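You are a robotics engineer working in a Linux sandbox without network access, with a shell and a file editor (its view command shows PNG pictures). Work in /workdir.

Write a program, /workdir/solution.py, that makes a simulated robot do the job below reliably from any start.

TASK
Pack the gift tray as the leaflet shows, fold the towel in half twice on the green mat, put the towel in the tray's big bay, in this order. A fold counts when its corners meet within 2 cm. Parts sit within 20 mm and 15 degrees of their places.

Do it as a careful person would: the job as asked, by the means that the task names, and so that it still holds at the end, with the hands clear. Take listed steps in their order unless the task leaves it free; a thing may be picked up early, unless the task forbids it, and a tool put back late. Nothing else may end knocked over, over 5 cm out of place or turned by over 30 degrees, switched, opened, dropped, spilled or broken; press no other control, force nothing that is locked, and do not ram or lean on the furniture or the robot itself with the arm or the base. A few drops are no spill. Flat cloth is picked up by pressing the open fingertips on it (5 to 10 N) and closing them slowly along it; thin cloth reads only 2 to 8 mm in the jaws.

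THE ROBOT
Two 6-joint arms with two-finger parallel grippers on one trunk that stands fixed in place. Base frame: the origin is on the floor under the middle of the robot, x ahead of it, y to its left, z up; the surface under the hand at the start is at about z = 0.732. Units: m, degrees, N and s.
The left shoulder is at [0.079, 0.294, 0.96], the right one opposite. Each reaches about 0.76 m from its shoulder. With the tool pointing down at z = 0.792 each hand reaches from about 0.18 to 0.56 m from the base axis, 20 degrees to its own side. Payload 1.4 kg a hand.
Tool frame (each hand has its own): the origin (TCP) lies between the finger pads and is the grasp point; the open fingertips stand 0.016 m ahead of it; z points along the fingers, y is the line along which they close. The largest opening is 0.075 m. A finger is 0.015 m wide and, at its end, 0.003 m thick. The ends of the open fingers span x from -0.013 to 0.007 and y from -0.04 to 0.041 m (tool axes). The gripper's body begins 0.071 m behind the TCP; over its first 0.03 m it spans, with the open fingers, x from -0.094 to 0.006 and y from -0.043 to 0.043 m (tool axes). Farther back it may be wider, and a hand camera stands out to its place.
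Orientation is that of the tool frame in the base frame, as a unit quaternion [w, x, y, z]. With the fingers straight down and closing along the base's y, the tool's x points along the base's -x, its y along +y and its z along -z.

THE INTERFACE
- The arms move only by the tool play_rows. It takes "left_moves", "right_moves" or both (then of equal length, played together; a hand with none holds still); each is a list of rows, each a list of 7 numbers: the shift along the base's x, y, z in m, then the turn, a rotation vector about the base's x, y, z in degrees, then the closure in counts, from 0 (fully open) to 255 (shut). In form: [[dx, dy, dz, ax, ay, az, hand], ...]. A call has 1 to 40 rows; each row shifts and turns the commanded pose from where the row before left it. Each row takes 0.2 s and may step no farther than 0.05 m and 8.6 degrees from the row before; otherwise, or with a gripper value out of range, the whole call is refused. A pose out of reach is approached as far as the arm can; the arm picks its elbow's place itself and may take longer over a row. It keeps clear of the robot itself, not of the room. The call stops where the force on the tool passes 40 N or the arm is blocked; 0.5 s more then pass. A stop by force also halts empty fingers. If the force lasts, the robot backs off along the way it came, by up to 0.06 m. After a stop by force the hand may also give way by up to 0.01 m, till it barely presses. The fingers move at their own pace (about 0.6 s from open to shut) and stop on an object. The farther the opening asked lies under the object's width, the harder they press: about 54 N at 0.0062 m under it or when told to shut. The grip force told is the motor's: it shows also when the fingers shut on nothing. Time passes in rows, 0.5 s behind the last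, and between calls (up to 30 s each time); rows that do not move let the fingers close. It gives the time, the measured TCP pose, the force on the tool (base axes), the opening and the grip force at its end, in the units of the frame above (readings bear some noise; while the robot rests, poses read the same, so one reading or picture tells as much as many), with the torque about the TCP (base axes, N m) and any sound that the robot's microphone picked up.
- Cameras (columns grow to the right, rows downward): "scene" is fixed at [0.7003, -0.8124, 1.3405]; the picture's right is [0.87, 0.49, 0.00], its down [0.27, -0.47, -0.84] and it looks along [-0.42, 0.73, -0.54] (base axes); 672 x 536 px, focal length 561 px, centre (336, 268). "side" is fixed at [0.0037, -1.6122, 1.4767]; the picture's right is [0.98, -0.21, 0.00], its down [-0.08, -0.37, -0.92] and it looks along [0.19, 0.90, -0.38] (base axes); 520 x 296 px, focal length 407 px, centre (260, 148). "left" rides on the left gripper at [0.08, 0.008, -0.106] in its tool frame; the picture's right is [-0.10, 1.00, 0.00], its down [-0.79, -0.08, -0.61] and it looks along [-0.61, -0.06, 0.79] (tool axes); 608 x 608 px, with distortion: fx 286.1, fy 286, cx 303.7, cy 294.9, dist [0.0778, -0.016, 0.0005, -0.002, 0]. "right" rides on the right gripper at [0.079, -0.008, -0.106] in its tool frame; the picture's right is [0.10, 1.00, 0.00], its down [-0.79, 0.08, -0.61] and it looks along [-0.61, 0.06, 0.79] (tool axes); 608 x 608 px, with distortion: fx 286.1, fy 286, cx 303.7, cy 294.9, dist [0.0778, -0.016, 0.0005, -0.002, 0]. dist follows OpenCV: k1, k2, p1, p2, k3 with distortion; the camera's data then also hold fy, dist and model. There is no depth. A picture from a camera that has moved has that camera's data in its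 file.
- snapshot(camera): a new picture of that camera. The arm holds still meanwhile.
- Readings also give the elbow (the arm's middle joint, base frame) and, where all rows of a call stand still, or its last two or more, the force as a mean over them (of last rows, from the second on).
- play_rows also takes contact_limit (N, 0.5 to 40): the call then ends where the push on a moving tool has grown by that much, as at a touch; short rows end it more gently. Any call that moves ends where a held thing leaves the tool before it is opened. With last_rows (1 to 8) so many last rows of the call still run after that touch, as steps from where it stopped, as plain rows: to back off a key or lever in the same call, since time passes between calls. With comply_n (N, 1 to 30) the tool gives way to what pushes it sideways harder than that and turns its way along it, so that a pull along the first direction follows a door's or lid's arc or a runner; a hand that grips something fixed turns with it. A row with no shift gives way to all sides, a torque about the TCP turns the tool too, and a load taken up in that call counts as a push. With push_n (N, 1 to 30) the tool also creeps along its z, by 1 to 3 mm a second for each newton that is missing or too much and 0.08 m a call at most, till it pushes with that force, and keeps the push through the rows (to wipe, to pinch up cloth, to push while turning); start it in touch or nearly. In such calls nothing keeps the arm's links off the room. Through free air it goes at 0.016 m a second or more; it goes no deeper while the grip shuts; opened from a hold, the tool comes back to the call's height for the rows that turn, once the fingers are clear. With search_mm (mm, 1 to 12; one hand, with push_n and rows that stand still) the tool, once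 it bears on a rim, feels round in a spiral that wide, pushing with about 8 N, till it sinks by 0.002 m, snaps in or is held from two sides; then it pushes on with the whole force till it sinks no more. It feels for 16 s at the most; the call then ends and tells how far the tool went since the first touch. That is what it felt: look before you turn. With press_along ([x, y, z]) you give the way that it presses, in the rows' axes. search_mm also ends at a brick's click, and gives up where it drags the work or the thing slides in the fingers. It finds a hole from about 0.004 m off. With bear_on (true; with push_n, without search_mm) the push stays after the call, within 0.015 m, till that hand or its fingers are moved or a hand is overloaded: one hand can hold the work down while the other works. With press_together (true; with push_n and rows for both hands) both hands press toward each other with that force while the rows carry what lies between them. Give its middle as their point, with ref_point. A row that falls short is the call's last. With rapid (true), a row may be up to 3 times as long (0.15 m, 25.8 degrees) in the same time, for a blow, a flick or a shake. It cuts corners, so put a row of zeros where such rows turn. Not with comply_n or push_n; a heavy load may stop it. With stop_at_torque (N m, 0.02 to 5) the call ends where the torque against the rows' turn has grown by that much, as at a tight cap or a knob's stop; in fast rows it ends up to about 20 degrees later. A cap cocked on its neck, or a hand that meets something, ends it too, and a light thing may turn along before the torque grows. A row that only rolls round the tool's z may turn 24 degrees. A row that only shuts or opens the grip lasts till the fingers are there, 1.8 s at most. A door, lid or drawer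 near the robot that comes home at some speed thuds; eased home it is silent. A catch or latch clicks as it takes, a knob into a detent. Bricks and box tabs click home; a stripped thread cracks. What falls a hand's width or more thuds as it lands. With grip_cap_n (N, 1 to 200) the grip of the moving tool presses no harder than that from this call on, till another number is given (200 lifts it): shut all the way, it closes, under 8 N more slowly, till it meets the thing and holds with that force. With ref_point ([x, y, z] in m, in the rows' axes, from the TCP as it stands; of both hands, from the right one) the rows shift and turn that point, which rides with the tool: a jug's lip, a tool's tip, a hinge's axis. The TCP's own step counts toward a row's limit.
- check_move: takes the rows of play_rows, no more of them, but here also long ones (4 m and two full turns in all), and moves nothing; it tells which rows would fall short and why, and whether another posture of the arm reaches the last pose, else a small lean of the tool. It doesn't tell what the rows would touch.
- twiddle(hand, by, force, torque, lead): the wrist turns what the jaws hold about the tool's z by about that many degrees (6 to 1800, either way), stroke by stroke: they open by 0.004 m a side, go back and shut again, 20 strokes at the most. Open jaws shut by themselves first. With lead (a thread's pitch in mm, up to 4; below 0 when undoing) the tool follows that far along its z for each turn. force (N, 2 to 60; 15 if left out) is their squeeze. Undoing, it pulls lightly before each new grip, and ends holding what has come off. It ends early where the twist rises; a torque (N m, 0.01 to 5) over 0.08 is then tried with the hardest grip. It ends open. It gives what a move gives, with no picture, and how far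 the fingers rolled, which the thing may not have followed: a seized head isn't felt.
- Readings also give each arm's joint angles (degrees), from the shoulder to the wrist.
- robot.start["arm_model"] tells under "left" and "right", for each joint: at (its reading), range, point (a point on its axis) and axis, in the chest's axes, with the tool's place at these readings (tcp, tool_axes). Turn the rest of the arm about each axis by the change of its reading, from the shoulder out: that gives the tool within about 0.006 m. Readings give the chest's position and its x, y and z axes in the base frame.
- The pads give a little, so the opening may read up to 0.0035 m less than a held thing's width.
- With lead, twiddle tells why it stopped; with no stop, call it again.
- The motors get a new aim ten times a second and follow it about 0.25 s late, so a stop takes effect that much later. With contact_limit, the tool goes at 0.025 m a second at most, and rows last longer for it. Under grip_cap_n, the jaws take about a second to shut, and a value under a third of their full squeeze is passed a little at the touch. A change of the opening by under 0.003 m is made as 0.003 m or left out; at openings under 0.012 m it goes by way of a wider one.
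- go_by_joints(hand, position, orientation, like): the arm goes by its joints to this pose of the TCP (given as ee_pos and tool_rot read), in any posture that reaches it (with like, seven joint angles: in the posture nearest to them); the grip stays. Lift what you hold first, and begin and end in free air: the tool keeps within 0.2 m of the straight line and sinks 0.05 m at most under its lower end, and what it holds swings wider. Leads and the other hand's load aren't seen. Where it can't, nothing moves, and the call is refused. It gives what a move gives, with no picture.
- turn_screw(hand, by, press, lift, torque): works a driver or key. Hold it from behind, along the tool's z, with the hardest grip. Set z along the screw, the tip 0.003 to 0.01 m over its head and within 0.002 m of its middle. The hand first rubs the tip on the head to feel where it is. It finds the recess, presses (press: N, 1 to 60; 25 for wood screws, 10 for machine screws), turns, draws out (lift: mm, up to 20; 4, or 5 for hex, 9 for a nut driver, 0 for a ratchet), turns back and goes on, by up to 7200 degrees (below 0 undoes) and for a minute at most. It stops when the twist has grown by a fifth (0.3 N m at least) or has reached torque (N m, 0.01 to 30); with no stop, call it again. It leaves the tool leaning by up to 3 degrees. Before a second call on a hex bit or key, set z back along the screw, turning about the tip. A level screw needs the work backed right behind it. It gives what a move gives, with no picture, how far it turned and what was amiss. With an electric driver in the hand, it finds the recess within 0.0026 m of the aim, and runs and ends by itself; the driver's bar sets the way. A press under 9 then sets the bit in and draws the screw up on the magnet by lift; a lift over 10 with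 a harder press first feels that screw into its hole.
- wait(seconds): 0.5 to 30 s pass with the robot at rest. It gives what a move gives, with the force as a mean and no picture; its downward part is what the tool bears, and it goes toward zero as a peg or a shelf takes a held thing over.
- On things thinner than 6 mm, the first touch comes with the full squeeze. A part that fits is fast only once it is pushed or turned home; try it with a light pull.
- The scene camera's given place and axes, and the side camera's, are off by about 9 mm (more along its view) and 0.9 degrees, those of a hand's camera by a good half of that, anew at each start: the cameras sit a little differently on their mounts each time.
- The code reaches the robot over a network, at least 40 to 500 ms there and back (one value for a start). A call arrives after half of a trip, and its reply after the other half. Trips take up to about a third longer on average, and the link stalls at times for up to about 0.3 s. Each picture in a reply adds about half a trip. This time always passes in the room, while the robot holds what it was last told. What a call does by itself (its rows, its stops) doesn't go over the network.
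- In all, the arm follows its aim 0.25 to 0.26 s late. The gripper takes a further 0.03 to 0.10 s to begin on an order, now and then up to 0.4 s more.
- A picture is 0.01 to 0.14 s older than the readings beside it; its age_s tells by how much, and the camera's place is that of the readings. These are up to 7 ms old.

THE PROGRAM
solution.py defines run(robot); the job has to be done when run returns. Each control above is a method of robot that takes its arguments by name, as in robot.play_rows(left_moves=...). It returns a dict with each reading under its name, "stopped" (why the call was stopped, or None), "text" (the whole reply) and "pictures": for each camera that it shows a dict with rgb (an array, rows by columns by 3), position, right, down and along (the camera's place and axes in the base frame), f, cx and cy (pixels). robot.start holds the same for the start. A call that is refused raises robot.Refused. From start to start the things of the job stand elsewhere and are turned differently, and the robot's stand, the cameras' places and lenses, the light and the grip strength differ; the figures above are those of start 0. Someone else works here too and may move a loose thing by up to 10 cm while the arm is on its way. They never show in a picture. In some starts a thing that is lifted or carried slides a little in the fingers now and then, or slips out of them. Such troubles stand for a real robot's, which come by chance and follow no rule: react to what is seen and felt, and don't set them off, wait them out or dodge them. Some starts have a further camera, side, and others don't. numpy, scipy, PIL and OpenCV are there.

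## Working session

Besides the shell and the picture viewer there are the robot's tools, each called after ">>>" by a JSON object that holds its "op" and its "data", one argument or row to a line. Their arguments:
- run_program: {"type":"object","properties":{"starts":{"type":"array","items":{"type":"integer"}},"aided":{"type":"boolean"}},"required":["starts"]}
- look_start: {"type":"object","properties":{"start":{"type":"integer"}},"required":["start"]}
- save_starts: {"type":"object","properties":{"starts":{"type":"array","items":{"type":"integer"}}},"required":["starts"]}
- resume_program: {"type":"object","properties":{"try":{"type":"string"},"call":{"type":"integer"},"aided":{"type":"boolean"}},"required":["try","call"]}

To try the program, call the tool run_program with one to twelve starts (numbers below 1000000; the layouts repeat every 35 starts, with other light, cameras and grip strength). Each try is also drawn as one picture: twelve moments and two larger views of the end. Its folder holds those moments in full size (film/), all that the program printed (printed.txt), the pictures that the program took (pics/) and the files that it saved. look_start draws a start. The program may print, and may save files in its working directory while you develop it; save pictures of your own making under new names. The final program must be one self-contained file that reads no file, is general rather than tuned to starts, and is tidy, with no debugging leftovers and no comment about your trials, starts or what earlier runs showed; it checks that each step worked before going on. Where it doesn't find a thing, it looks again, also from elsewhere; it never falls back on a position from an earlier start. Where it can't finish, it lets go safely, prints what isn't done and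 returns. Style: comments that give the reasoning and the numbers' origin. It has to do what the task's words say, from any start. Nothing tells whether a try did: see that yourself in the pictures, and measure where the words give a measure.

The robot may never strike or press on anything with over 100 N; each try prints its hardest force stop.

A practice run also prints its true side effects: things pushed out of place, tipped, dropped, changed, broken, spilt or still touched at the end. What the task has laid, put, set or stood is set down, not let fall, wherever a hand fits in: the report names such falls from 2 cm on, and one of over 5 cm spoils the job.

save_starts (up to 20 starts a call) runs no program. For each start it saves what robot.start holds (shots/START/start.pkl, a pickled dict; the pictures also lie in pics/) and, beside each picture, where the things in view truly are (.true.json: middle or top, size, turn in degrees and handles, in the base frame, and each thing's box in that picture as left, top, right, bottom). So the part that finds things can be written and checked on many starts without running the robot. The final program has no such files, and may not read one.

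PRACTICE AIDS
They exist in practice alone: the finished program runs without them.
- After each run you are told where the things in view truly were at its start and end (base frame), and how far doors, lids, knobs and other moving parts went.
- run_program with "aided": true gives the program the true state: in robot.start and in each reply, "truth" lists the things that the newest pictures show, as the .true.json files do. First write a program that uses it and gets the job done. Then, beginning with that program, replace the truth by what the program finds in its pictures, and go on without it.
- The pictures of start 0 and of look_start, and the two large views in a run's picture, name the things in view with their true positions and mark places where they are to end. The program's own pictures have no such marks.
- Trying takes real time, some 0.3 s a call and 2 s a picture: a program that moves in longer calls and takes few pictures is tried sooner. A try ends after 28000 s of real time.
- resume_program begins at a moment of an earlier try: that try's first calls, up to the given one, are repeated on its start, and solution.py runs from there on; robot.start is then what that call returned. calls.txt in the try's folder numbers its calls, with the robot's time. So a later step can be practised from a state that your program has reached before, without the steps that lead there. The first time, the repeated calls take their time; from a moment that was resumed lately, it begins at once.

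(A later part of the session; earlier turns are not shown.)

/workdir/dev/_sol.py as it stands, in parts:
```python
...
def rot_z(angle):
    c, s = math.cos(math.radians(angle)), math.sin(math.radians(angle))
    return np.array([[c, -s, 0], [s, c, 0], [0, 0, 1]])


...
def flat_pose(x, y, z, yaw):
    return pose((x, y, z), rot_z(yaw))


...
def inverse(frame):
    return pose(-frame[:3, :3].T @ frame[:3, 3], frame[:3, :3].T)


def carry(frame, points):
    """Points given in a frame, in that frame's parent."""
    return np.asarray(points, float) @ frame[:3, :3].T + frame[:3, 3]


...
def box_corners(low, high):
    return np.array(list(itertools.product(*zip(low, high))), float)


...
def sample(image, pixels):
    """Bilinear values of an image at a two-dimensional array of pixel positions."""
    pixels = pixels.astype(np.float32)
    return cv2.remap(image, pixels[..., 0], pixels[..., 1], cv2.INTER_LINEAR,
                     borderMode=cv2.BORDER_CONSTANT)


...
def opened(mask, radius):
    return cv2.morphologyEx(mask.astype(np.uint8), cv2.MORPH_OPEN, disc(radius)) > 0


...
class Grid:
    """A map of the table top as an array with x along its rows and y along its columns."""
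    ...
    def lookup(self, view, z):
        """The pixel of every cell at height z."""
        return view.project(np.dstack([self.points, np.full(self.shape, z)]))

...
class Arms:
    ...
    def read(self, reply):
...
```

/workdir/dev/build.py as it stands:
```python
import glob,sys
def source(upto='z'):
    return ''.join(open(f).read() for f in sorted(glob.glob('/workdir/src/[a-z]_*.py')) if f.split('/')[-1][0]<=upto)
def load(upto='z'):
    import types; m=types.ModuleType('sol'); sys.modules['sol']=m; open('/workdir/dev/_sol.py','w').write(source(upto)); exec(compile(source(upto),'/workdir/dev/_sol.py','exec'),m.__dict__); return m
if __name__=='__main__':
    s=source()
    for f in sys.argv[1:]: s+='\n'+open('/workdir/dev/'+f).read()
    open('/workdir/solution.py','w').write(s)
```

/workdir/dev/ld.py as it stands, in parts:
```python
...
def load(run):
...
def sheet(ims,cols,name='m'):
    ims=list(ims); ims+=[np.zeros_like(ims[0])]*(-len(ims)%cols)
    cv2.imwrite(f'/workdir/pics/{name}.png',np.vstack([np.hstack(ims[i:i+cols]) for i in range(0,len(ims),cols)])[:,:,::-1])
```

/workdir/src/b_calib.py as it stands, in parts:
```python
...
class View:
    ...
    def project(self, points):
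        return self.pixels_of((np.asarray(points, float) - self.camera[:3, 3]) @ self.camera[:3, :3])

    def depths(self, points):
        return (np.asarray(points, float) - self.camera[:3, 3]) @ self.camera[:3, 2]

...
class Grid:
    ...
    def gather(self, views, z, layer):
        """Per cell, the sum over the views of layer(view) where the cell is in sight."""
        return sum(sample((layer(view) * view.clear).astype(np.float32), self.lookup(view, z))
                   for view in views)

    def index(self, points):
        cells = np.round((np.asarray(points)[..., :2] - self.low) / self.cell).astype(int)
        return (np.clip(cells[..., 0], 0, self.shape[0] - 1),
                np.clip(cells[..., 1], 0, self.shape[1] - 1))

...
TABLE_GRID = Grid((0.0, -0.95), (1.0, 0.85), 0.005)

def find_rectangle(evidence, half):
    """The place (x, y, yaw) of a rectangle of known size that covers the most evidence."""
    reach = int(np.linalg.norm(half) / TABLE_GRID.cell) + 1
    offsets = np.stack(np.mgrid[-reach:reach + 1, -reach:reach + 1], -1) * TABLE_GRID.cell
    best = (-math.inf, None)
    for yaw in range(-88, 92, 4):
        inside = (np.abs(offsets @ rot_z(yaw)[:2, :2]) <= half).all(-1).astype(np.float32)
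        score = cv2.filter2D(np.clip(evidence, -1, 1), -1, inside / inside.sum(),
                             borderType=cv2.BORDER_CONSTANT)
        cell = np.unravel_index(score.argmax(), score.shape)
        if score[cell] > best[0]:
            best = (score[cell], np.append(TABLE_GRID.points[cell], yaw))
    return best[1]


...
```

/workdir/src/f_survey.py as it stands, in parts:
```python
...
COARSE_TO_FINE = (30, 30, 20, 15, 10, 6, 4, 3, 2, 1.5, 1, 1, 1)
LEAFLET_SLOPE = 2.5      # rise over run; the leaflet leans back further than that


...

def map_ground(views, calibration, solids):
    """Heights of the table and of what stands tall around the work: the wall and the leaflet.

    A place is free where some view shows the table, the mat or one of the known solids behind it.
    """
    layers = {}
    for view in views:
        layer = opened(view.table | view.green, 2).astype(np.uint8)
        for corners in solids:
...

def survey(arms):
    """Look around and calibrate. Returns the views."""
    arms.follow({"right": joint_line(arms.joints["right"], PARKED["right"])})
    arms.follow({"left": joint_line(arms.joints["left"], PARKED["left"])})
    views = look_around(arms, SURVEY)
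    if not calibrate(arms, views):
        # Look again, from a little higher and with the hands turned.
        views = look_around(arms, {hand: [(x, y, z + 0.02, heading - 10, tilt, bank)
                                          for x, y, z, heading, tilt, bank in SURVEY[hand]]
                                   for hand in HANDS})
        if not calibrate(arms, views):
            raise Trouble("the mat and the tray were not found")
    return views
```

View /workdir/runs/018_start0/film.png

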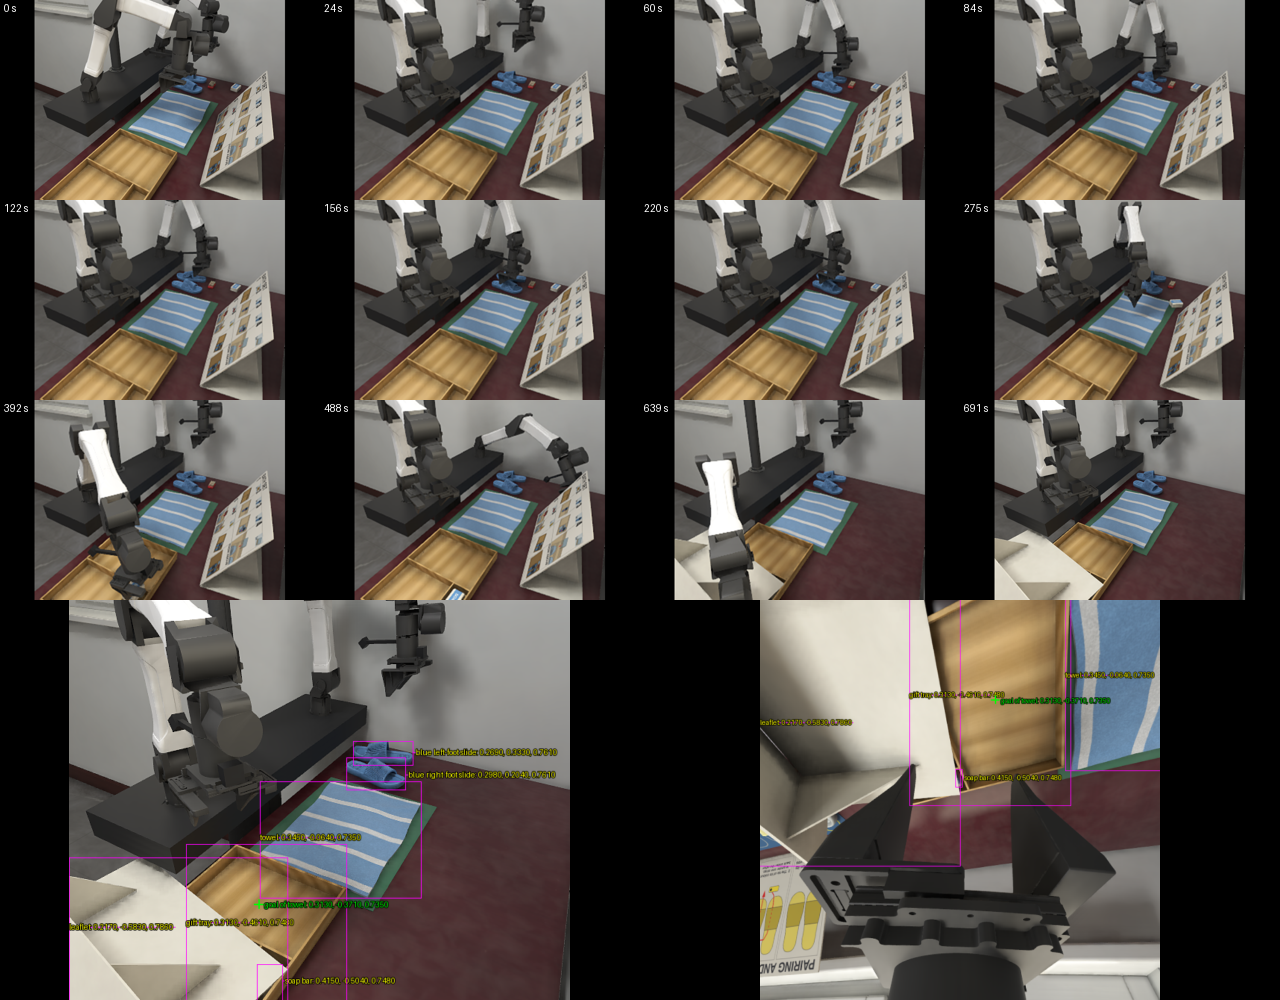

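```bash
cd /workdir; sed -n 340,378p runs/018_start0/out.txt | cut -c1-230; sed -n 228,246p runs/018_start0/out.txt | cut -c1-230
```

```text
#275 snap right idx 62 (1.3)
RECHECK soap [-1.2 -0.2 -0.2] -0.2 {'centre': [0.447, -0.532, 0.748], 'size': [0.06, 0.042, 0.026], 'yaw': -90.0, 'tilt': 0, 'foot_top_z': [0.735, 0.761]}
PLAN brush left c5.0 tilt18 pin [ 0.  0. 11.] hd90 w60 o75 goal [ 0.343 -0.072  0.736] -141 0.9s
#276 t403.3 (573+3.2) 9  r [0.2832, -0.4208, 0.9733] [-28   0 105  69  90  -3] F [1.6, -2.1, -0.9] w 0.075 0.0  
#277 t405.3 (576+1.5) 7  l [0.4105, 0.3072, 0.8377] [ -1  20 114  30  90   0] F [-0.3, 1.2, 1.5] w 0.075 0.1  
#278 snap left idx 63 (1.3)
RECHECK brush [0.7 1.2 0. ] -0.1 {'centre': [0.415, 0.308, 0.743], 'size': [0.06, 0.034, 0.026], 'yaw': -90.0, 'tilt': 0, 'foot_top_z': [0.73, 0.756]}
#279 t407.4 (579+1.6) 7  l [0.4127, 0.3075, 0.7773] [ -1  28 118  18  90   0] F [-3.9, 0.2, 2.3] w 0.075 0.1  
#280 t408.6 (581+1.0) 3  l [0.4118, 0.3061, 0.7773] [ -1  28 118  18  90   0] F [1.8, 0.6, -0.4] w 0.075 0.0  
#281 t409.8 (582+1.0) 3  l [0.4113, 0.3077, 0.7806] [ -1  28 118  18  90   0] F [-0.1, -0.7, -1.9] w 0.075 0.1  
#282 snap left idx 64 (1.3)
RECHECK brush [-0. -0.  0.] 0.0 {'centre': [0.415, 0.308, 0.743], 'size': [0.06, 0.034, 0.026], 'yaw': -90.0, 'tilt': 0, 'foot_top_z': [0.73, 0.756]}
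#283 t411.5 (584+1.4) 5  l [0.4122, 0.3068, 0.7549] [ -1  32 120  12  90   0] F [0.2, 0.3, 0.5] w 0.075 0.0  
#284 t412.7 (586+1.2) 3  l [0.4105, 0.3075, 0.7494] [ -1  33 120  12  90   0] F [-2.9, -1.2, 1.6] w 0.075 0.1  
#285 t413.9 (587+1.1) 3  l [0.4138, 0.3067, 0.75] [ -1  33 120  12  90   0] F [0.7, -0.2, 1.3] w 0.075 0.1  
#286 t415.5 (588+2.0) 3  l [0.4138, 0.307, 0.75] [ -1  33 120  12  90   0] F [0.0, -0.4, 0.1] w 0.0595 7.8  
#287 t416.7 (590+1.2) 2  l [0.4138, 0.3067, 0.7499] [ -1  33 120  12  90   0] F [0.0, -0.9, 0.9] w 0.0589 51.0  
#288 t418.3 (591+1.8) 5  l [0.4112, 0.3062, 0.7707] [ -1  29 119  16  90   0] F [0.2, 0.5, -2.4] w 0.0589 51.6  
#289 snap left idx 65 (1.3)
INHAND brush [-0.6 -3.1 -0.2] 0.1 w 0.0589 {'centre': [0.412, 0.308, 0.764], 'size': [0.06, 0.034, 0.026], 'yaw': -90.0, 'tilt': 1, 'foot_top_z': [0.75, 0.777]}
#290 t419.7 (594+1.4) 3  l [0.4131, 0.3062, 0.7758] [ -1  29 118  17  90   0] F [-0.1, 1.2, -1.3] w 0.0589 51.3  
#291 t424.7 (596+5.6) 22  l [0.348, -0.0587, 0.7876] [51 46 85 32 90  1] F [-0.4, 1.6, 0.3] w 0.0589 51.5  
#292 snap left idx 66 (1.4)
INHAND brush [-0.9 -1.8 -2.1] -0.7 w 0.0589 {'centre': [0.347, -0.063, 0.777], 'size': [0.06, 0.034, 0.026], 'yaw': -141.0, 'tilt': 1, 'foot_top_z': [0.764, 0.79]}
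#293 t426.1 (603+1.4) 3  l [0.3454, -0.0595, 0.7888] [51 46 85 33 90  2] F [-1.4, 2.6, 0.5] w 0.0589 51.5  
#294 t427.3 (604+1.5) 3  l [0.3465, -0.0596, 0.7876] [51 46 84 34 90  2] F [-1.6, 2.7, 0.2] w 0.0589 51.2  
#295 t428.5 (605+1.5) 3  l [0.3466, -0.0596, 0.7877] [51 46 84 34 90  2] F [2.1, -2.1, -1.1] w 0.0589 51.1  
#296 t430.1 (607+1.7) 5  l [0.3453, -0.0591, 0.7693] [51 48 86 30 90  2] F [1.1, 0.2, 0.9] w 0.0589 51.2  
#297 t431.5 (609+3.1) 4  l [0.3455, -0.0594, 0.7598] [51 49 86 29 90  2] F [-0.4, 1.7, 1.1] w 0.0589 51.4  
#298 t432.7 (612+1.4) 3  l [0.3457, -0.0589, 0.7592] [51 49 86 29 90  2] F [-0.8, 0.7, 1.8] w 0.0589 51.5  
#299 snap left idx 67 (1.4)
INHAND brush [-0.5 -1.8 -1.7] 0.0 w 0.0589 {'centre': [0.345, -0.063, 0.749], 'size': [0.06, 0.034, 0.026], 'yaw': -140.0, 'tilt': 1, 'foot_top_z': [0.736, 0.762]}
#300 t434.0 (614+2.2) 2  l [0.3463, -0.0598, 0.758] [51 49 86 29 90  2] F [-1.1, 1.1, 1.0] w 0.0648 0.0  
#301 t436.2 (617+3.1) 8  l [0.3452, -0.0574, 0.8102] [51 44 83 38 90  2] F [0.8, -0.1, -1.6] w 0.0648 0.0  
#302 snap left idx 68 (1.7)
RECHECK brush [ 1.7 -2.4 -0.8] -1.9 {'centre': [0.343, -0.064, 0.75], 'size': [0.06, 0.034, 0.026], 'yaw': -142.0, 'tilt': 0, 'foot_top_z': [0.737, 0.763]}
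PLAN brush right c1.3 tilt18 pin [ 0.  0. 11.] hd180 w34 o54 goal [ 0.439 -0.613  0.735] 89 0.3s
#303 t439.9 (622+3.5) 13  l [0.291, 0.3084, 0.9749] [ -2  -4 109  70  90  -2] F [0.8, -1.1, 0.4] w 0.0747 0.1  
#304 t443.1 (625+2.9) 13  r [0.3348, -0.0573, 0.8449] [ 40  19 115  26  89   4] F [0.0, 0.0, 0.5] w 0.0539 0.1  
#187 t263.3 (364+1.6) 2  l [0.5428, 0.3421, 0.7535] [ -5  53  80  29  85 -14] F [-0.1, 0.2, 0.2] w 0.0592 52.0  
#188 t265.2 (365+2.8) 5  l [0.5396, 0.3406, 0.771] [ -5  51  79  33  85 -14] F [-0.1, 0.3, -1.3] w 0.0592 52.1  
#189 snap left idx 41 (1.4)
INHAND soap [ 1.3 -0.3  2.6] 0.5 w 0.0592 {'centre': [0.543, 0.341, 0.76], 'size': [0.06, 0.042, 0.026], 'yaw': 80.0, 'tilt': 1, 'foot_top_z': [0.747, 0.774]}
#190 t266.5 (370+2.0) 3  l [0.5425, 0.3413, 0.777] [ -5  51  78  33  85 -14] F [-0.2, -0.2, -1.0] w 0.0592 52.0  
#191 t270.6 (372+6.9) 26  l [0.4778, 0.08, 0.7877] [ 26  47  83  33  80 -28] F [1.4, 0.2, -0.3] w 0.0 41.5 stopped in row 15 (left hand): the held thing left the tool; the commanded pose is now the measured one 
#192 snap left idx 42 (1.5)
INHAND soap [ 38.8  24.5 -33.7] 7.6 w 0.0 {'centre': [0.499, 0.116, 0.746], 'size': [0.06, 0.042, 0.026], 'yaw': 41.0, 'tilt': 5, 'foot_top_z': [0.73, 0.762]}
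#193 t275.0 (380+5.0) 18  l [0.3473, -0.0573, 0.7897] [ 50  45  86  35  76 -38] F [2.3, -2.0, 0.4] w 0.0 42.2  
#194 t276.6 (385+2.4) 5  l [0.3481, -0.0568, 0.7717] [ 49  47  86  33  76 -38] F [0.1, 0.7, -0.1] w 0.0 41.7  
#195 t278.0 (387+1.5) 4  l [0.349, -0.058, 0.7615] [ 49  49  86  31  76 -38] F [-0.8, 0.3, 1.7] w 0.0 41.8  
#196 t279.1 (389+1.6) 3  l [0.3461, -0.0566, 0.757] [ 49  49  87  30  76 -38] F [1.1, -1.5, -0.7] w 0.0 42.0  
#197 snap left idx 43 (1.6)
INHAND soap [154.  180.1  -0.7] 41.2 w 0.0 {'centre': [0.499, 0.116, 0.746], 'size': [0.06, 0.042, 0.026], 'yaw': 41.0, 'tilt': 5, 'foot_top_z': [0.73, 0.762]}
#198 t280.7 (392+2.6) 2  l [0.3465, -0.0566, 0.7569] [ 49  49  87  30  76 -38] F [2.0, -1.4, 0.2] w 0.0651 0.0  
#199 t282.9 (395+3.0) 8  l [0.3462, -0.0547, 0.8136] [ 49  42  84  40  76 -38] F [-0.5, 0.5, -0.3] w 0.0651 0.2  
#200 snap left idx 44 (1.4)
RECHECK soap [153.8 180.3  -1.3] 41.2 {'centre': [0.499, 0.116, 0.746], 'size': [0.06, 0.042, 0.026], 'yaw': 41.0, 'tilt': 5, 'foot_top_z': [0.73, 0.762]}
PLAN soap left c8.0 tilt18 pin [ 0.  0. 14.] hd0 w42 o62 goal [ 0.343 -0.071  0.736] -61 3.8s
```

View /workdir/runs/018_start0/ground.png

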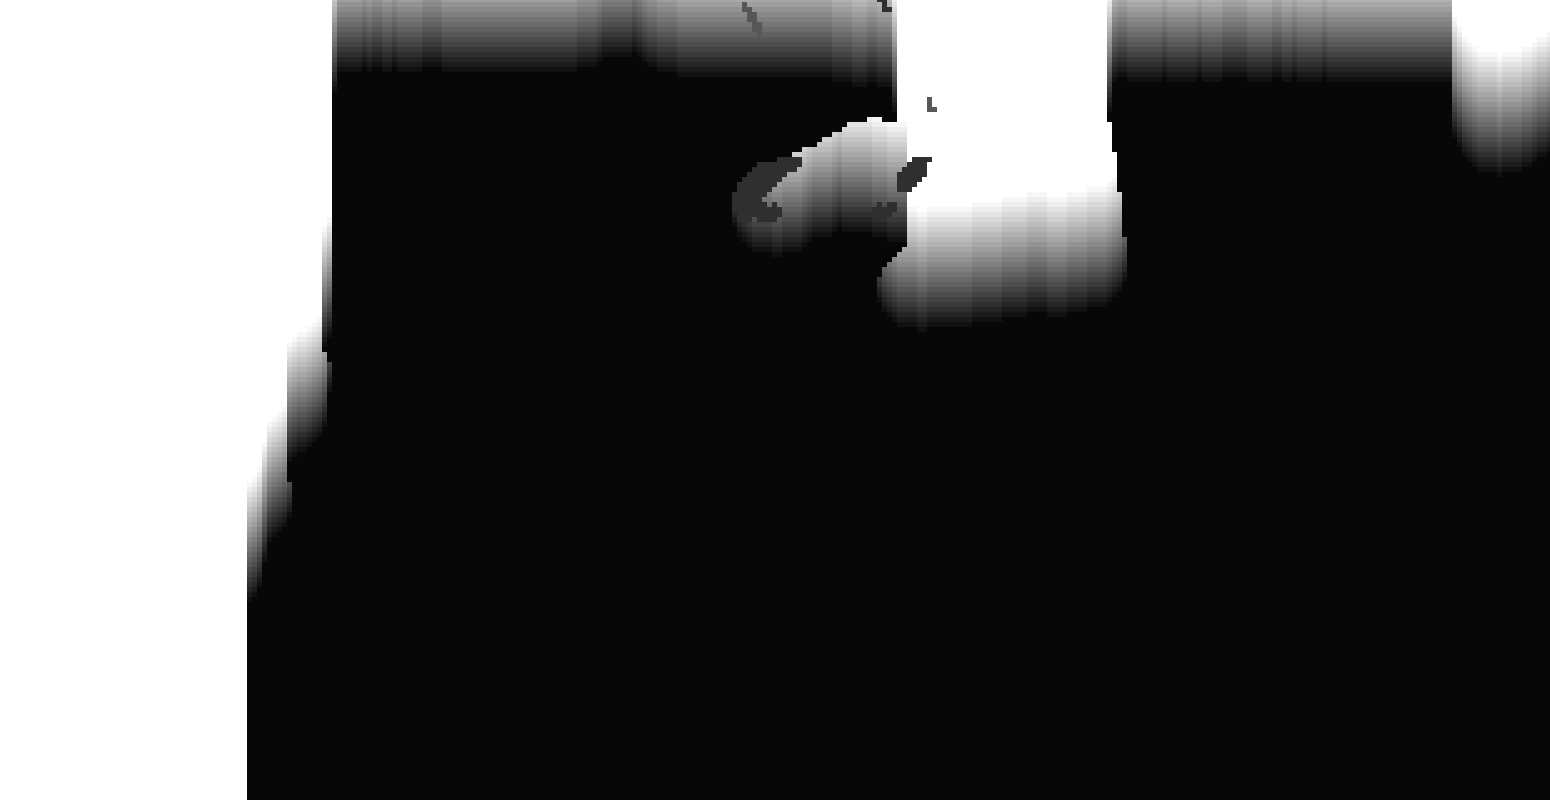

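```bash
cd /workdir; sed -n 404,446p runs/018_start0/out.txt | cut -c1-230; ls runs/018_start0/film
```

```text
#325 t474.6 (674+1.8) 4  r [0.4474, -0.6037, 0.7609] [-38  54  75  37 104  52] F [0.9, -1.4, -0.2] w 0.0329 52.7  
#326 t475.8 (676+1.5) 3  r [0.4476, -0.6029, 0.7609] [-38  54  76  37 103  52] F [2.5, -2.6, -0.5] w 0.0329 53.0  
#327 t476.9 (678+1.7) 2  r [0.4472, -0.6027, 0.761] [-38  54  75  37 103  52] F [0.9, -1.8, -0.3] w 0.0387 0.1  
#328 t478.9 (679+1.7) 7  r [0.443, -0.5988, 0.8156] [-38  49  72  47 103  52] F [-1.4, 0.3, -0.7] w 0.0387 0.0  
#329 snap right idx 74 (1.3)
RECHECK brush [1.  1.1 2.2] 0.1 {'centre': [0.446, -0.597, 0.748], 'size': [0.06, 0.034, 0.026], 'yaw': 90.0, 'tilt': 0, 'foot_top_z': [0.735, 0.761]}
PLAN bottle left c6.8 tilt36 pin [ 0.  0. 45.] hd-14 w31 o51 goal [ 0.343 -0.071  0.736] -31 0.5s
#330 t482.6 (683+2.8) 12  r [0.2836, -0.4213, 0.9745] [-28   1 104  70  90  -3] F [0.8, -2.1, 1.6] w 0.075 0.1  
#331 t486.0 (686+3.1) 14  l [0.6493, 0.1278, 0.8488] [16 67 36 44 89 -1] F [2.5, -0.3, 1.1] w 0.0518 0.2  
#332 snap left idx 75 (1.5)
RECHECK bottle [ 0.8 -0.9  0. ] -0.1 {'centre': [0.653, 0.123, 0.766], 'size': [0.032, 0.032, 0.073], 'yaw': -3.0, 'tilt': 0, 'foot_top_z': [0.73, 0.803]}
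#333 t487.9 (690+2.0) 6  l [0.6505, 0.125, 0.8117] [16 68 40 37 89 -1] F [0.5, 1.2, 1.4] w 0.0518 0.0  
#334 t489.1 (692+1.6) 3  l [0.6501, 0.1272, 0.809] [16 69 41 37 89 -1] F [-12.7, 4.2, 0.7] w 0.0518 0.1  
#335 t490.3 (694+1.0) 3  l [0.6497, 0.1249, 0.8101] [16 69 40 38 89 -1] F [-3.1, 1.9, -0.4] w 0.0518 0.0  
#336 snap left idx 76 (1.1)
RECHECK bottle [ 0. -0.  0.] -0.0 {'centre': [0.653, 0.123, 0.766], 'size': [0.032, 0.032, 0.073], 'yaw': -3.0, 'tilt': 0, 'foot_top_z': [0.73, 0.803]}
#337 t492.1 (696+1.3) 5  l [0.6496, 0.1229, 0.7864] [16 70 43 33 89 -1] F [3.4, -0.7, 1.2] w 0.0518 0.1  
#338 t493.3 (697+0.9) 3  l [0.6496, 0.1239, 0.7812] [16 71 43 33 89 -1] F [-2.4, 0.0, 0.9] w 0.0518 0.1  
#339 t494.5 (698+0.8) 3  l [0.6499, 0.1246, 0.7806] [16 71 43 32 89 -1] F [-4.0, 1.2, 0.4] w 0.0518 0.0  
#340 t496.1 (699+1.6) 3  l [0.6499, 0.126, 0.7779] [16 71 44 32 89 -1] F [-15.0, 4.3, 1.0] w 0.031 11.0  
#341 t497.1 (701+1.3) 2  l [0.6494, 0.1255, 0.7787] [16 70 44 32 89 -1] F [-1.1, 0.6, 0.6] w 0.0304 51.1  
#342 t498.7 (702+1.9) 5  l [0.6456, 0.126, 0.7922] [16 70 41 36 89 -1] F [-0.4, 0.0, -1.5] w 0.0304 50.7  
#343 snap left idx 77 (1.2)
INHAND bottle [2.2 0.7 3.7] 0.2 w 0.0304 {'centre': [0.649, 0.124, 0.78], 'size': [0.032, 0.032, 0.073], 'yaw': -3.0, 'tilt': 1, 'foot_top_z': [0.743, 0.817]}
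#344 t500.3 (705+1.8) 4  l [0.6481, 0.1247, 0.8026] [16 69 41 37 89 -1] F [-0.7, 0.0, -1.3] w 0.0304 51.4  
#345 t505.1 (707+7.9) 21  l [0.3498, -0.0562, 0.8225] [ 52  30 109   7  94   6] F [2.8, -2.8, -1.2] w 0.0304 51.2  
#346 snap left idx 78 (1.6)
INHAND bottle [-0.5  0.1  0.8] 0.1 w 0.0304 {'centre': [0.351, -0.063, 0.809], 'size': [0.032, 0.032, 0.073], 'yaw': -30.0, 'tilt': 1, 'foot_top_z': [0.772, 0.846]}
#347 t506.5 (716+1.9) 3  l [0.344, -0.0572, 0.8213] [ 52  30 109   8  94   7] F [0.9, -0.5, -1.6] w 0.0304 51.4  
#348 t507.6 (718+1.3) 3  l [0.3458, -0.059, 0.8246] [ 52  30 108   8  94   7] F [-2.2, 1.3, -1.2] w 0.0304 51.9  
#349 t508.9 (720+1.4) 3  l [0.3454, -0.0587, 0.8242] [ 52  30 108   8  94   7] F [1.2, -0.4, -0.2] w 0.0304 51.2  
#350 t510.6 (721+1.9) 6  l [0.3441, -0.058, 0.7967] [ 52  33 110   3  94   7] F [-1.4, 1.7, 0.6] w 0.0304 51.1  
#351 t512.0 (723+2.3) 4  l [0.3449, -0.0588, 0.7887] [ 52  35 110   2  94   7] F [0.4, 0.0, -0.3] w 0.0304 51.2  
#352 t513.2 (725+1.5) 3  l [0.3447, -0.0579, 0.7878] [ 52  35 110   1  94   7] F [0.1, -0.1, 1.0] w 0.0304 51.4  
#353 snap left idx 79 (1.9)
INHAND bottle [ 0.4 -0.4  1.6] -0.2 w 0.0304 {'centre': [0.346, -0.065, 0.775], 'size': [0.032, 0.032, 0.073], 'yaw': -30.0, 'tilt': 0, 'foot_top_z': [0.738, 0.811]}
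#354 t514.8 (729+1.7) 2  l [0.3449, -0.058, 0.7876] [ 52  35 110   1  94   7] F [1.2, -1.4, 0.9] w 0.0366 0.2  
#355 t517.0 (730+2.0) 8  l [0.3456, -0.0563, 0.8428] [ 52  27 107  12  94   7] F [-0.3, -0.1, -1.5] w 0.0366 0.2  
#356 snap left idx 80 (1.5)
RECHECK bottle [ 0.3 -0.4  0.5] -0.2 {'centre': [0.346, -0.065, 0.773], 'size': [0.032, 0.032, 0.073], 'yaw': -30.0, 'tilt': 0, 'foot_top_z': [0.737, 0.81]}
PLAN bottle right c0.8 tilt18 pin [-0. -0. 45.] hd75 w31 o51 goal [ 0.438 -0.655  0.735] -121 0.3s
#357 t520.7 (734+2.5) 13  l [0.2931, 0.3085, 0.9725] [ -2  -4 109  69  90  -2] F [4.8, 1.8, 2.2] w 0.0744 0.0  
#358 t523.9 (737+2.4) 13  r [0.34, -0.057, 0.8611] [ 40  18 112  30  86  -4] F [0.4, 0.2, 1.1] w 0.0518 0.0  
00_0s.png
01_24s.png
02_60s.png
03_84s.png
04_122s.png
05_156s.png
06_220s.png
07_275s.png
08_392s.png
09_488s.png
10_639s.png
11_691s.png
```

```bash
cd /workdir/dev; python3 - <<'E'
from ld import *
arms,V,d,G=load('018_start0')
print([t for t in V[3].e['truth'] if t['name']=='leaflet'], G)
ims=[]
for v in V[:15]:
    im=v.rgb.copy(); m=opened(v.table|v.green,2)&v.clear; im[m]=im[m]//2+np.array([0,110,0],np.uint8)
    ims.append(cv2.resize(im[:420],None,fx=.55,fy=.55,interpolation=cv2.INTER_AREA))
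sheet(ims,5)
E
```

```text
[{'name': 'leaflet', 'centre': [0.66, -0.153, 0.863], 'size': [0.42, 0.193, 0.265], 'yaw': -82.0, 'tilt': 0, 'foot_top_z': [0.73, 0.995]}] [[ 0.9999  0.0142  0.     -0.0005]
 [-0.0142  0.9999  0.     -0.0015]
 [ 0.      0.      1.      0.    ]
 [ 0.      0.      0.      1.    ]]
```

View /workdir/pics/m.png

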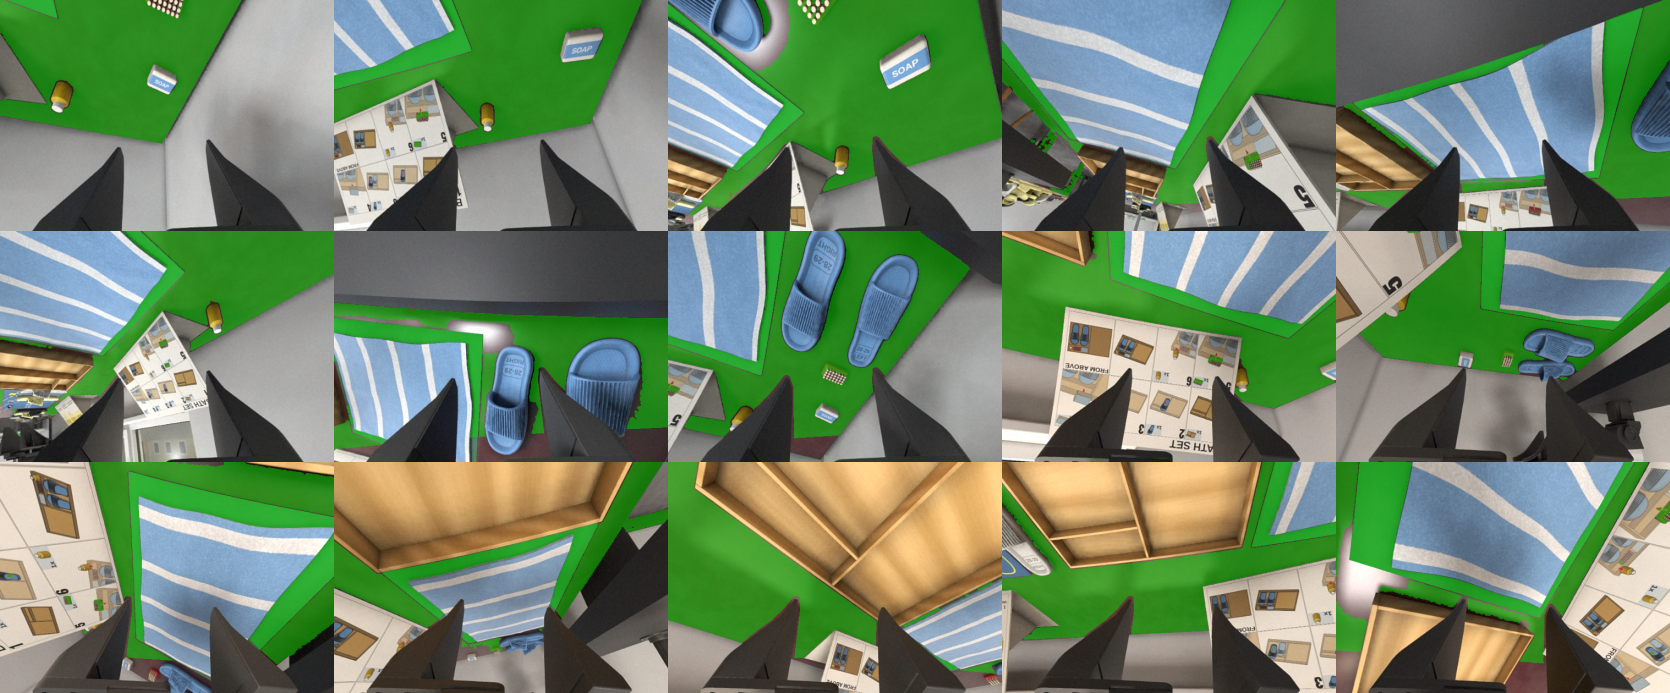

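```bash
cd /workdir
python3 - <<'E'
import json,glob,numpy as np,collections
R=collections.defaultdict(list)
for s in range(35):
    T={}
    for f in glob.glob(f'/workdir/shots/{s}/pics/*.true.json'):
        j=json.load(open(f)); j=j['things'] if isinstance(j,dict) else j
        for t in j: T[t['name']]=t
    m=np.array(T['green mat']['top'])
    for n,t in T.items():
        c=np.array(t.get('centre') or t.get('top')); R[n].append([*(c-m)[:2],c[2],t.get('yaw',0),*t.get('size',[0,0,0])[:3],s])
np.set_printoptions(precision=3,suppress=True,linewidth=200)
for n,r in R.items():
    try: r=np.array(r,float)
    except: print(n,len(r)); continue
    print(n,len(r),r.min(0)[:4],r.max(0)[:4],r[0,4:7])
print(np.array(R['leaflet'])[:,[0,1,3]].T)
E
```

```text
blue left-foot slide 35 [  -0.109    0.306    0.761 -124.   ] [  0.238   0.443   0.761 122.   ] [0.075 0.189 0.062]
blue right-foot slide 35 [  -0.13     0.254    0.761 -106.   ] [ 0.001  0.305  0.761 97.   ] [0.075 0.189 0.062]
soap bar 35 [   0.045    0.122    0.743 -153.   ] [  0.313   0.457   0.744 174.   ] [0.06  0.042 0.026]
nail brush 35 [  -0.05     0.258    0.743 -176.   ] [  0.282   0.457   0.743 170.   ] [0.06  0.034 0.026]
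bubble bath 35 [  -0.138    0.16     0.766 -175.   ] [  0.308   0.462   0.766 179.   ] [0.032 0.032 0.073]
towel 35 [0.    0.001 0.735 0.   ] [0.    0.001 0.735 0.   ] [0. 0. 0.]
green mat 35 [  0.      0.      0.732 -90.   ] [  0.      0.      0.732 -90.   ] [0.42 0.32 0.  ]
tray's big bay 35 [  0.     -0.335   0.735 -90.   ] [  0.     -0.335   0.735 -90.   ] [0.176 0.256 0.   ]
leaflet 8 [   0.272   -0.322    0.863 -102.   ] [  0.324  -0.088   0.863 -82.   ] [0.42  0.193 0.265]
gift tray 17 [  0.     -0.425   0.748 -90.   ] [  0.     -0.425   0.748 -90.   ] [0.37  0.27  0.036]
[[   0.315    0.323    0.324    0.301    0.307    0.289    0.293    0.272]
 [  -0.088   -0.226   -0.097   -0.216   -0.114   -0.178   -0.196   -0.322]
 [ -82.    -101.     -99.     -96.     -94.     -97.    -102.     -91.   ]]
```

```bash
cd /workdir/dev; python3 - <<'E'
from ld import *
import glob
ims=[]
g=Grid((0.1,-1.2),(1.0,0.75),0.0025)
for run in ['018_start0','018_start10','018_start18','018_start24','017_start12','017_start21']:
    arms,V,d,G=load(run); V=V[:15]
    w=[sample(v.clear.astype(np.float32),g.lookup(v,TABLE_Z))/np.linalg.norm(np.dstack([g.points,np.full(g.shape,TABLE_Z)])-v.camera[:3,3],axis=-1)**6 for v in V]
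    im=sum(sample(v.rgb,g.lookup(v,TABLE_Z))*x[...,None] for v,x in zip(V,w))/(sum(w)[...,None]+1e-9)
    ims.append(im.astype(np.uint8)[::-1,::-1].copy())
    print(run,[(n,t.get('centre'),t.get('yaw'),t.get('size')) for n,t in d['T'].items() if not any(k in n for k in('blue','soap','nail','bubble','towel','mat','bay','gift'))],d['T']['green mat']['top'])
sheet(ims,2)
E
```

```text
018_start0 [('leaflet', [0.216, -0.583, 0.786], 170.0, [0.42, 0.193, 0.265]), ('small grey right-foot slide', [0.371, -0.839, 0.762], 80.0, [0.075, 0.189, 0.062]), ('yellow tie head', [0.289, -0.901, 0.737], -101.0, [0.044, 0.022, 0.012]), ('small yellow left-foot slide', [0.402, -0.956, 0.762], 90.0, [0.075, 0.189, 0.062])] [0.345, -0.065, 0.732]
018_start10 [('small grey right-foot slide', [0.455, -0.767, 0.761], 93.0, [0.075, 0.189, 0.062]), ('leaflet', [0.736, -0.281, 0.863], -83.0, [0.42, 0.193, 0.265]), ('yellow tie head', [0.339, -0.901, 0.737], -101.0, [0.044, 0.022, 0.012]), ('small yellow left-foot slide', [0.452, -0.956, 0.762], 90.0, [0.075, 0.189, 0.062])] [0.395, -0.065, 0.732]
018_start18 [('leaflet', [0.765, -0.185, 0.863], -89.0, [0.42, 0.193, 0.265]), ('small grey right-foot slide', [0.505, -0.767, 0.761], 93.0, [0.075, 0.189, 0.062]), ('yellow tie head', [0.389, -0.901, 0.737], -101.0, [0.044, 0.022, 0.012]), ('small yellow left-foot slide', [0.502, -0.956, 0.762], 90.0, [0.075, 0.189, 0.062])] [0.445, -0.065, 0.732]
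018_start24 [('small grey right-foot slide', [0.455, -0.567, 0.761], 93.0, [0.075, 0.189, 0.062]), ('yellow tie head', [0.339, -0.701, 0.737], -101.0, [0.044, 0.022, 0.012]), ('small yellow left-foot slide', [0.452, -0.756, 0.762], 90.0, [0.075, 0.189, 0.062]), ('leaflet', [0.714, -0.091, 0.863], -100.0, [0.42, 0.193, 0.265])] [0.395, 0.135, 0.732]
017_start12 [('leaflet', [0.727, 0.056, 0.863], -89.0, [0.42, 0.193, 0.265]), ('small grey right-foot slide', [0.455, -0.567, 0.761], 93.0, [0.075, 0.189, 0.062]), ('yellow tie head', [0.339, -0.701, 0.737], -101.0, [0.044, 0.022, 0.012]), ('small yellow left-foot slide', [0.452, -0.756, 0.762], 90.0, [0.075, 0.189, 0.062])] [0.395, 0.135, 0.732]
017_start21 [('leaflet', [0.78, -0.224, 0.863], -89.0, [0.42, 0.193, 0.265]), ('small grey right-foot slide', [0.555, -0.717, 0.761], 93.0, [0.075, 0.189, 0.062])] [0.495, -0.015, 0.732]
```

View /workdir/pics/m.png

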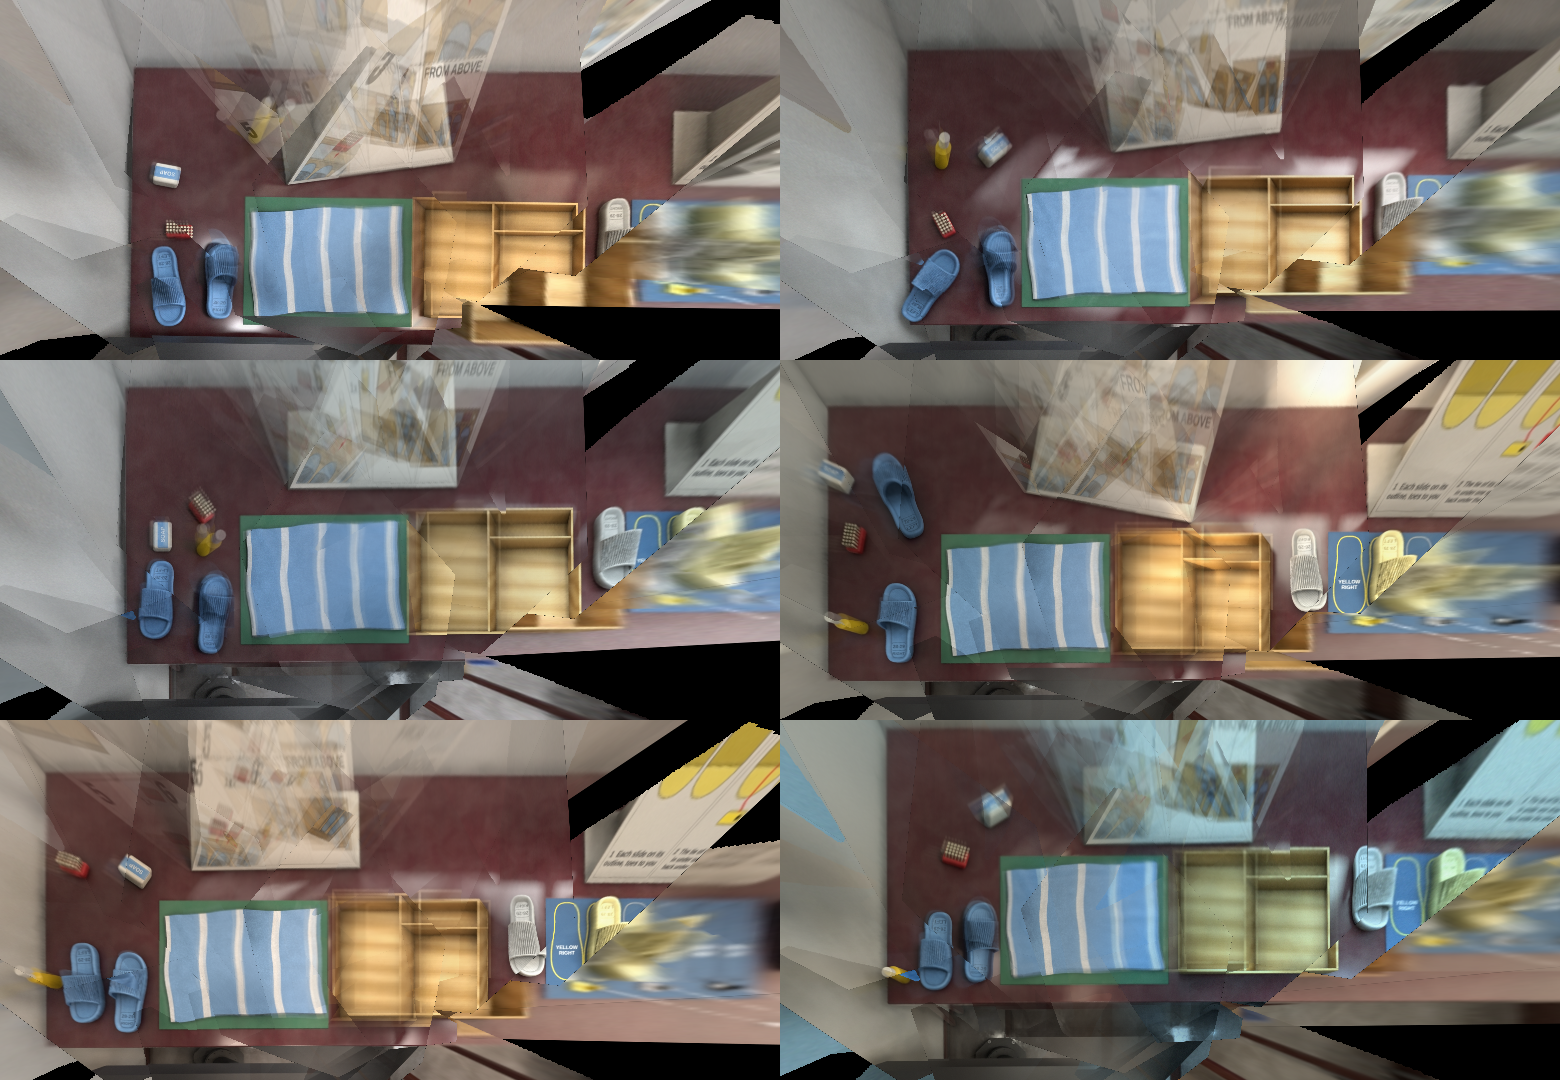

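```bash
cd /workdir; python3 - <<'E'
import re
s=open('src/b_calib.py').read()
a=s.index('def find_rectangle'); b=s.index('# ----',a)
s=s[:a]+'''def find_rectangle(evidence, half, yaws=range(-88, 92, 4)):
    """The place (x, y, yaw) of a rectangle of known size with most evidence in it, least around."""
    border = 0.025
    reach = int(np.linalg.norm(half + border) / TABLE_GRID.cell) + 1
    offsets = np.stack(np.mgrid[-reach:reach + 1, -reach:reach + 1], -1) * TABLE_GRID.cell
    best = (-math.inf, None)
    for yaw in yaws:
        outside = (np.abs(offsets @ rot_z(yaw)[:2, :2]) - half).max(-1)
        inside, around = outside <= 0, (outside > 0) & (outside <= border)
        score = cv2.filter2D(np.clip(evidence, -1, 1).astype(np.float32), -1,
                             (inside / inside.sum() - around / around.sum() / 2).astype(np.float32),
                             borderType=cv2.BORDER_CONSTANT)
        cell = np.unravel_index(score.argmax(), score.shape)
        if score[cell] > best[0]:
            best = (score[cell], np.append(TABLE_GRID.points[cell], yaw))
    return best[1]


'''+s[b:]
open('src/b_calib.py','w').write(s)
s=open('src/f_survey.py').read()
a=s.index('def map_ground'); b=s.index('def survey')
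s=s[:a]+'''def find_surroundings(views, calibration):
    """The tall things next to the work, as convex solids: the leaflet, and the wall on the left.

    Both stand where no view shows the table.
    """
    local = TABLE_GRID.local(calibration.mat)
    seen = TABLE_GRID.gather(views, TABLE_Z, lambda view: opened(view.table | view.green, 2)) > 0.5
    seen |= (np.abs(local) < MAT_HALF).all(-1)
    seen |= (np.abs(TABLE_GRID.local(calibration.tray)) < TRAY_HALF + 0.01).all(-1)
    beyond_mat = (local[..., 0] > MAT_HALF[0]) & (np.abs(local[..., 1]) < 0.6)
    # The leaflet faces the robot. What lies behind its ridge is hidden anyway and tells nothing.
    evidence = np.where(seen, -1.0, beyond_mat & (local[..., 0] < MAT_HALF[0] + LEAFLET_HALF[0] * 2.5))
    x, y, yaw = find_rectangle(evidence, LEAFLET_HALF, np.arange(-30, 31, 1.5))
    leaflet = carry(flat_pose(x, y, TABLE_Z, yaw), LEAFLET)
    beside_mat = np.abs(local[..., 0] - 0.08) < 0.2
    wall_y = next(y for y in np.arange(MAT_HALF[1] + 0.1, 1.0, 0.002)
                  if seen[beside_mat & (np.abs(local[..., 1] - y) < 0.003)].sum() < 8)
    wall = carry(calibration.mat, box_corners((-0.6, wall_y - 0.005, 0), (0.7, wall_y + 0.4, 1)))
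    return leaflet, wall


'''+s[b:]
s=s.replace("LEAFLET_SLOPE = 2.5      # rise over run; the leaflet leans back further than that\n","""LEAFLET_HALF = np.array([0.0965, 0.210])      # its footprint; it leans back and is 0.265 high
LEAFLET = np.array([(x, y, z) for y in (-0.222, 0.222)       # with 12 mm to spare all round
                    for x, z in ((-0.109, 0), (-0.005, 0.275), (0.03, 0.275), (0.109, 0))])
""")
open('src/f_survey.py','w').write(s)
E
cd dev; cat > t_sur.py <<'E'
from ld import *
import sys
ims=[]
for run in sys.argv[1:]:
    arms,V,d,G=load(run); V=V[:15]; t0=time.time()
    L,W=find_surroundings(V,arms.calibration)
    t=[t for v in V for t in v.e['truth'] if t['name']=='leaflet'][0]
    F=G@flat_pose(*t['centre'][:2],TABLE_Z,t['yaw']+90); l=carry(inverse(F),L)
    print(run,(l[[0,4]][:,:2]*1e3).round().ravel(),carry(inverse(arms.calibration.mat),W)[:,1].min().round(3),round(time.time()-t0,1))
    for v in (V[1],V[5],V[8],V[13]):
        im=v.rgb.copy()
        for i,j in((0,1),(1,2),(2,3),(3,0),(4,5),(5,6),(6,7),(7,4),(0,4),(1,5)):
            P=np.linspace(L[i],L[j],30); P=P[v.depths(P)>.02]
            for p in v.project(P): cv2.circle(im,tuple(np.clip(p,-99,999).astype(int)),2,(255,0,255),-1)
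        ims.append(cv2.resize(im[:480],None,fx=.6,fy=.6,interpolation=cv2.INTER_AREA))
sheet(ims[:12],4)
E
python3 t_sur.py 018_start0 018_start10 018_start24 018_start18 017_start12 017_start21 $(cd ../runs; ls -d 0{09,10,11,12,13,14,15,16}_start{3,6,23} 2>/dev/null | sort -t_ -k2 -u)
```

```text
018_start0 [-100. -225. -103.  219.] 0.493 0.2
018_start10 [-108. -225.  -99.  219.] 0.493 0.2
018_start24 [-106. -224. -102.  220.] 0.509 0.2
018_start18 [-103. -222. -104.  222.] 0.495 0.2
017_start12 [-106. -224. -109.  220.] 0.493 0.2
017_start21 [-107. -225.  -97.  219.] 0.491 0.2Traceback (most recent call last):
  File "/workdir/dev/t_sur.py", line 5, in <module>
    arms,V,d,G=load(run); V=V[:15]; t0=time.time()
               ~~~~^^^^^
  File "/workdir/dev/ld.py", line 10, in load
    if e['cam'] in HANDS: v=arms.prepare(View(e['pic'],e['cam'],e['joints'],e['slack'],e['opening']))
                                                                ~^^^^^^^^^^
KeyError: 'joints'
```

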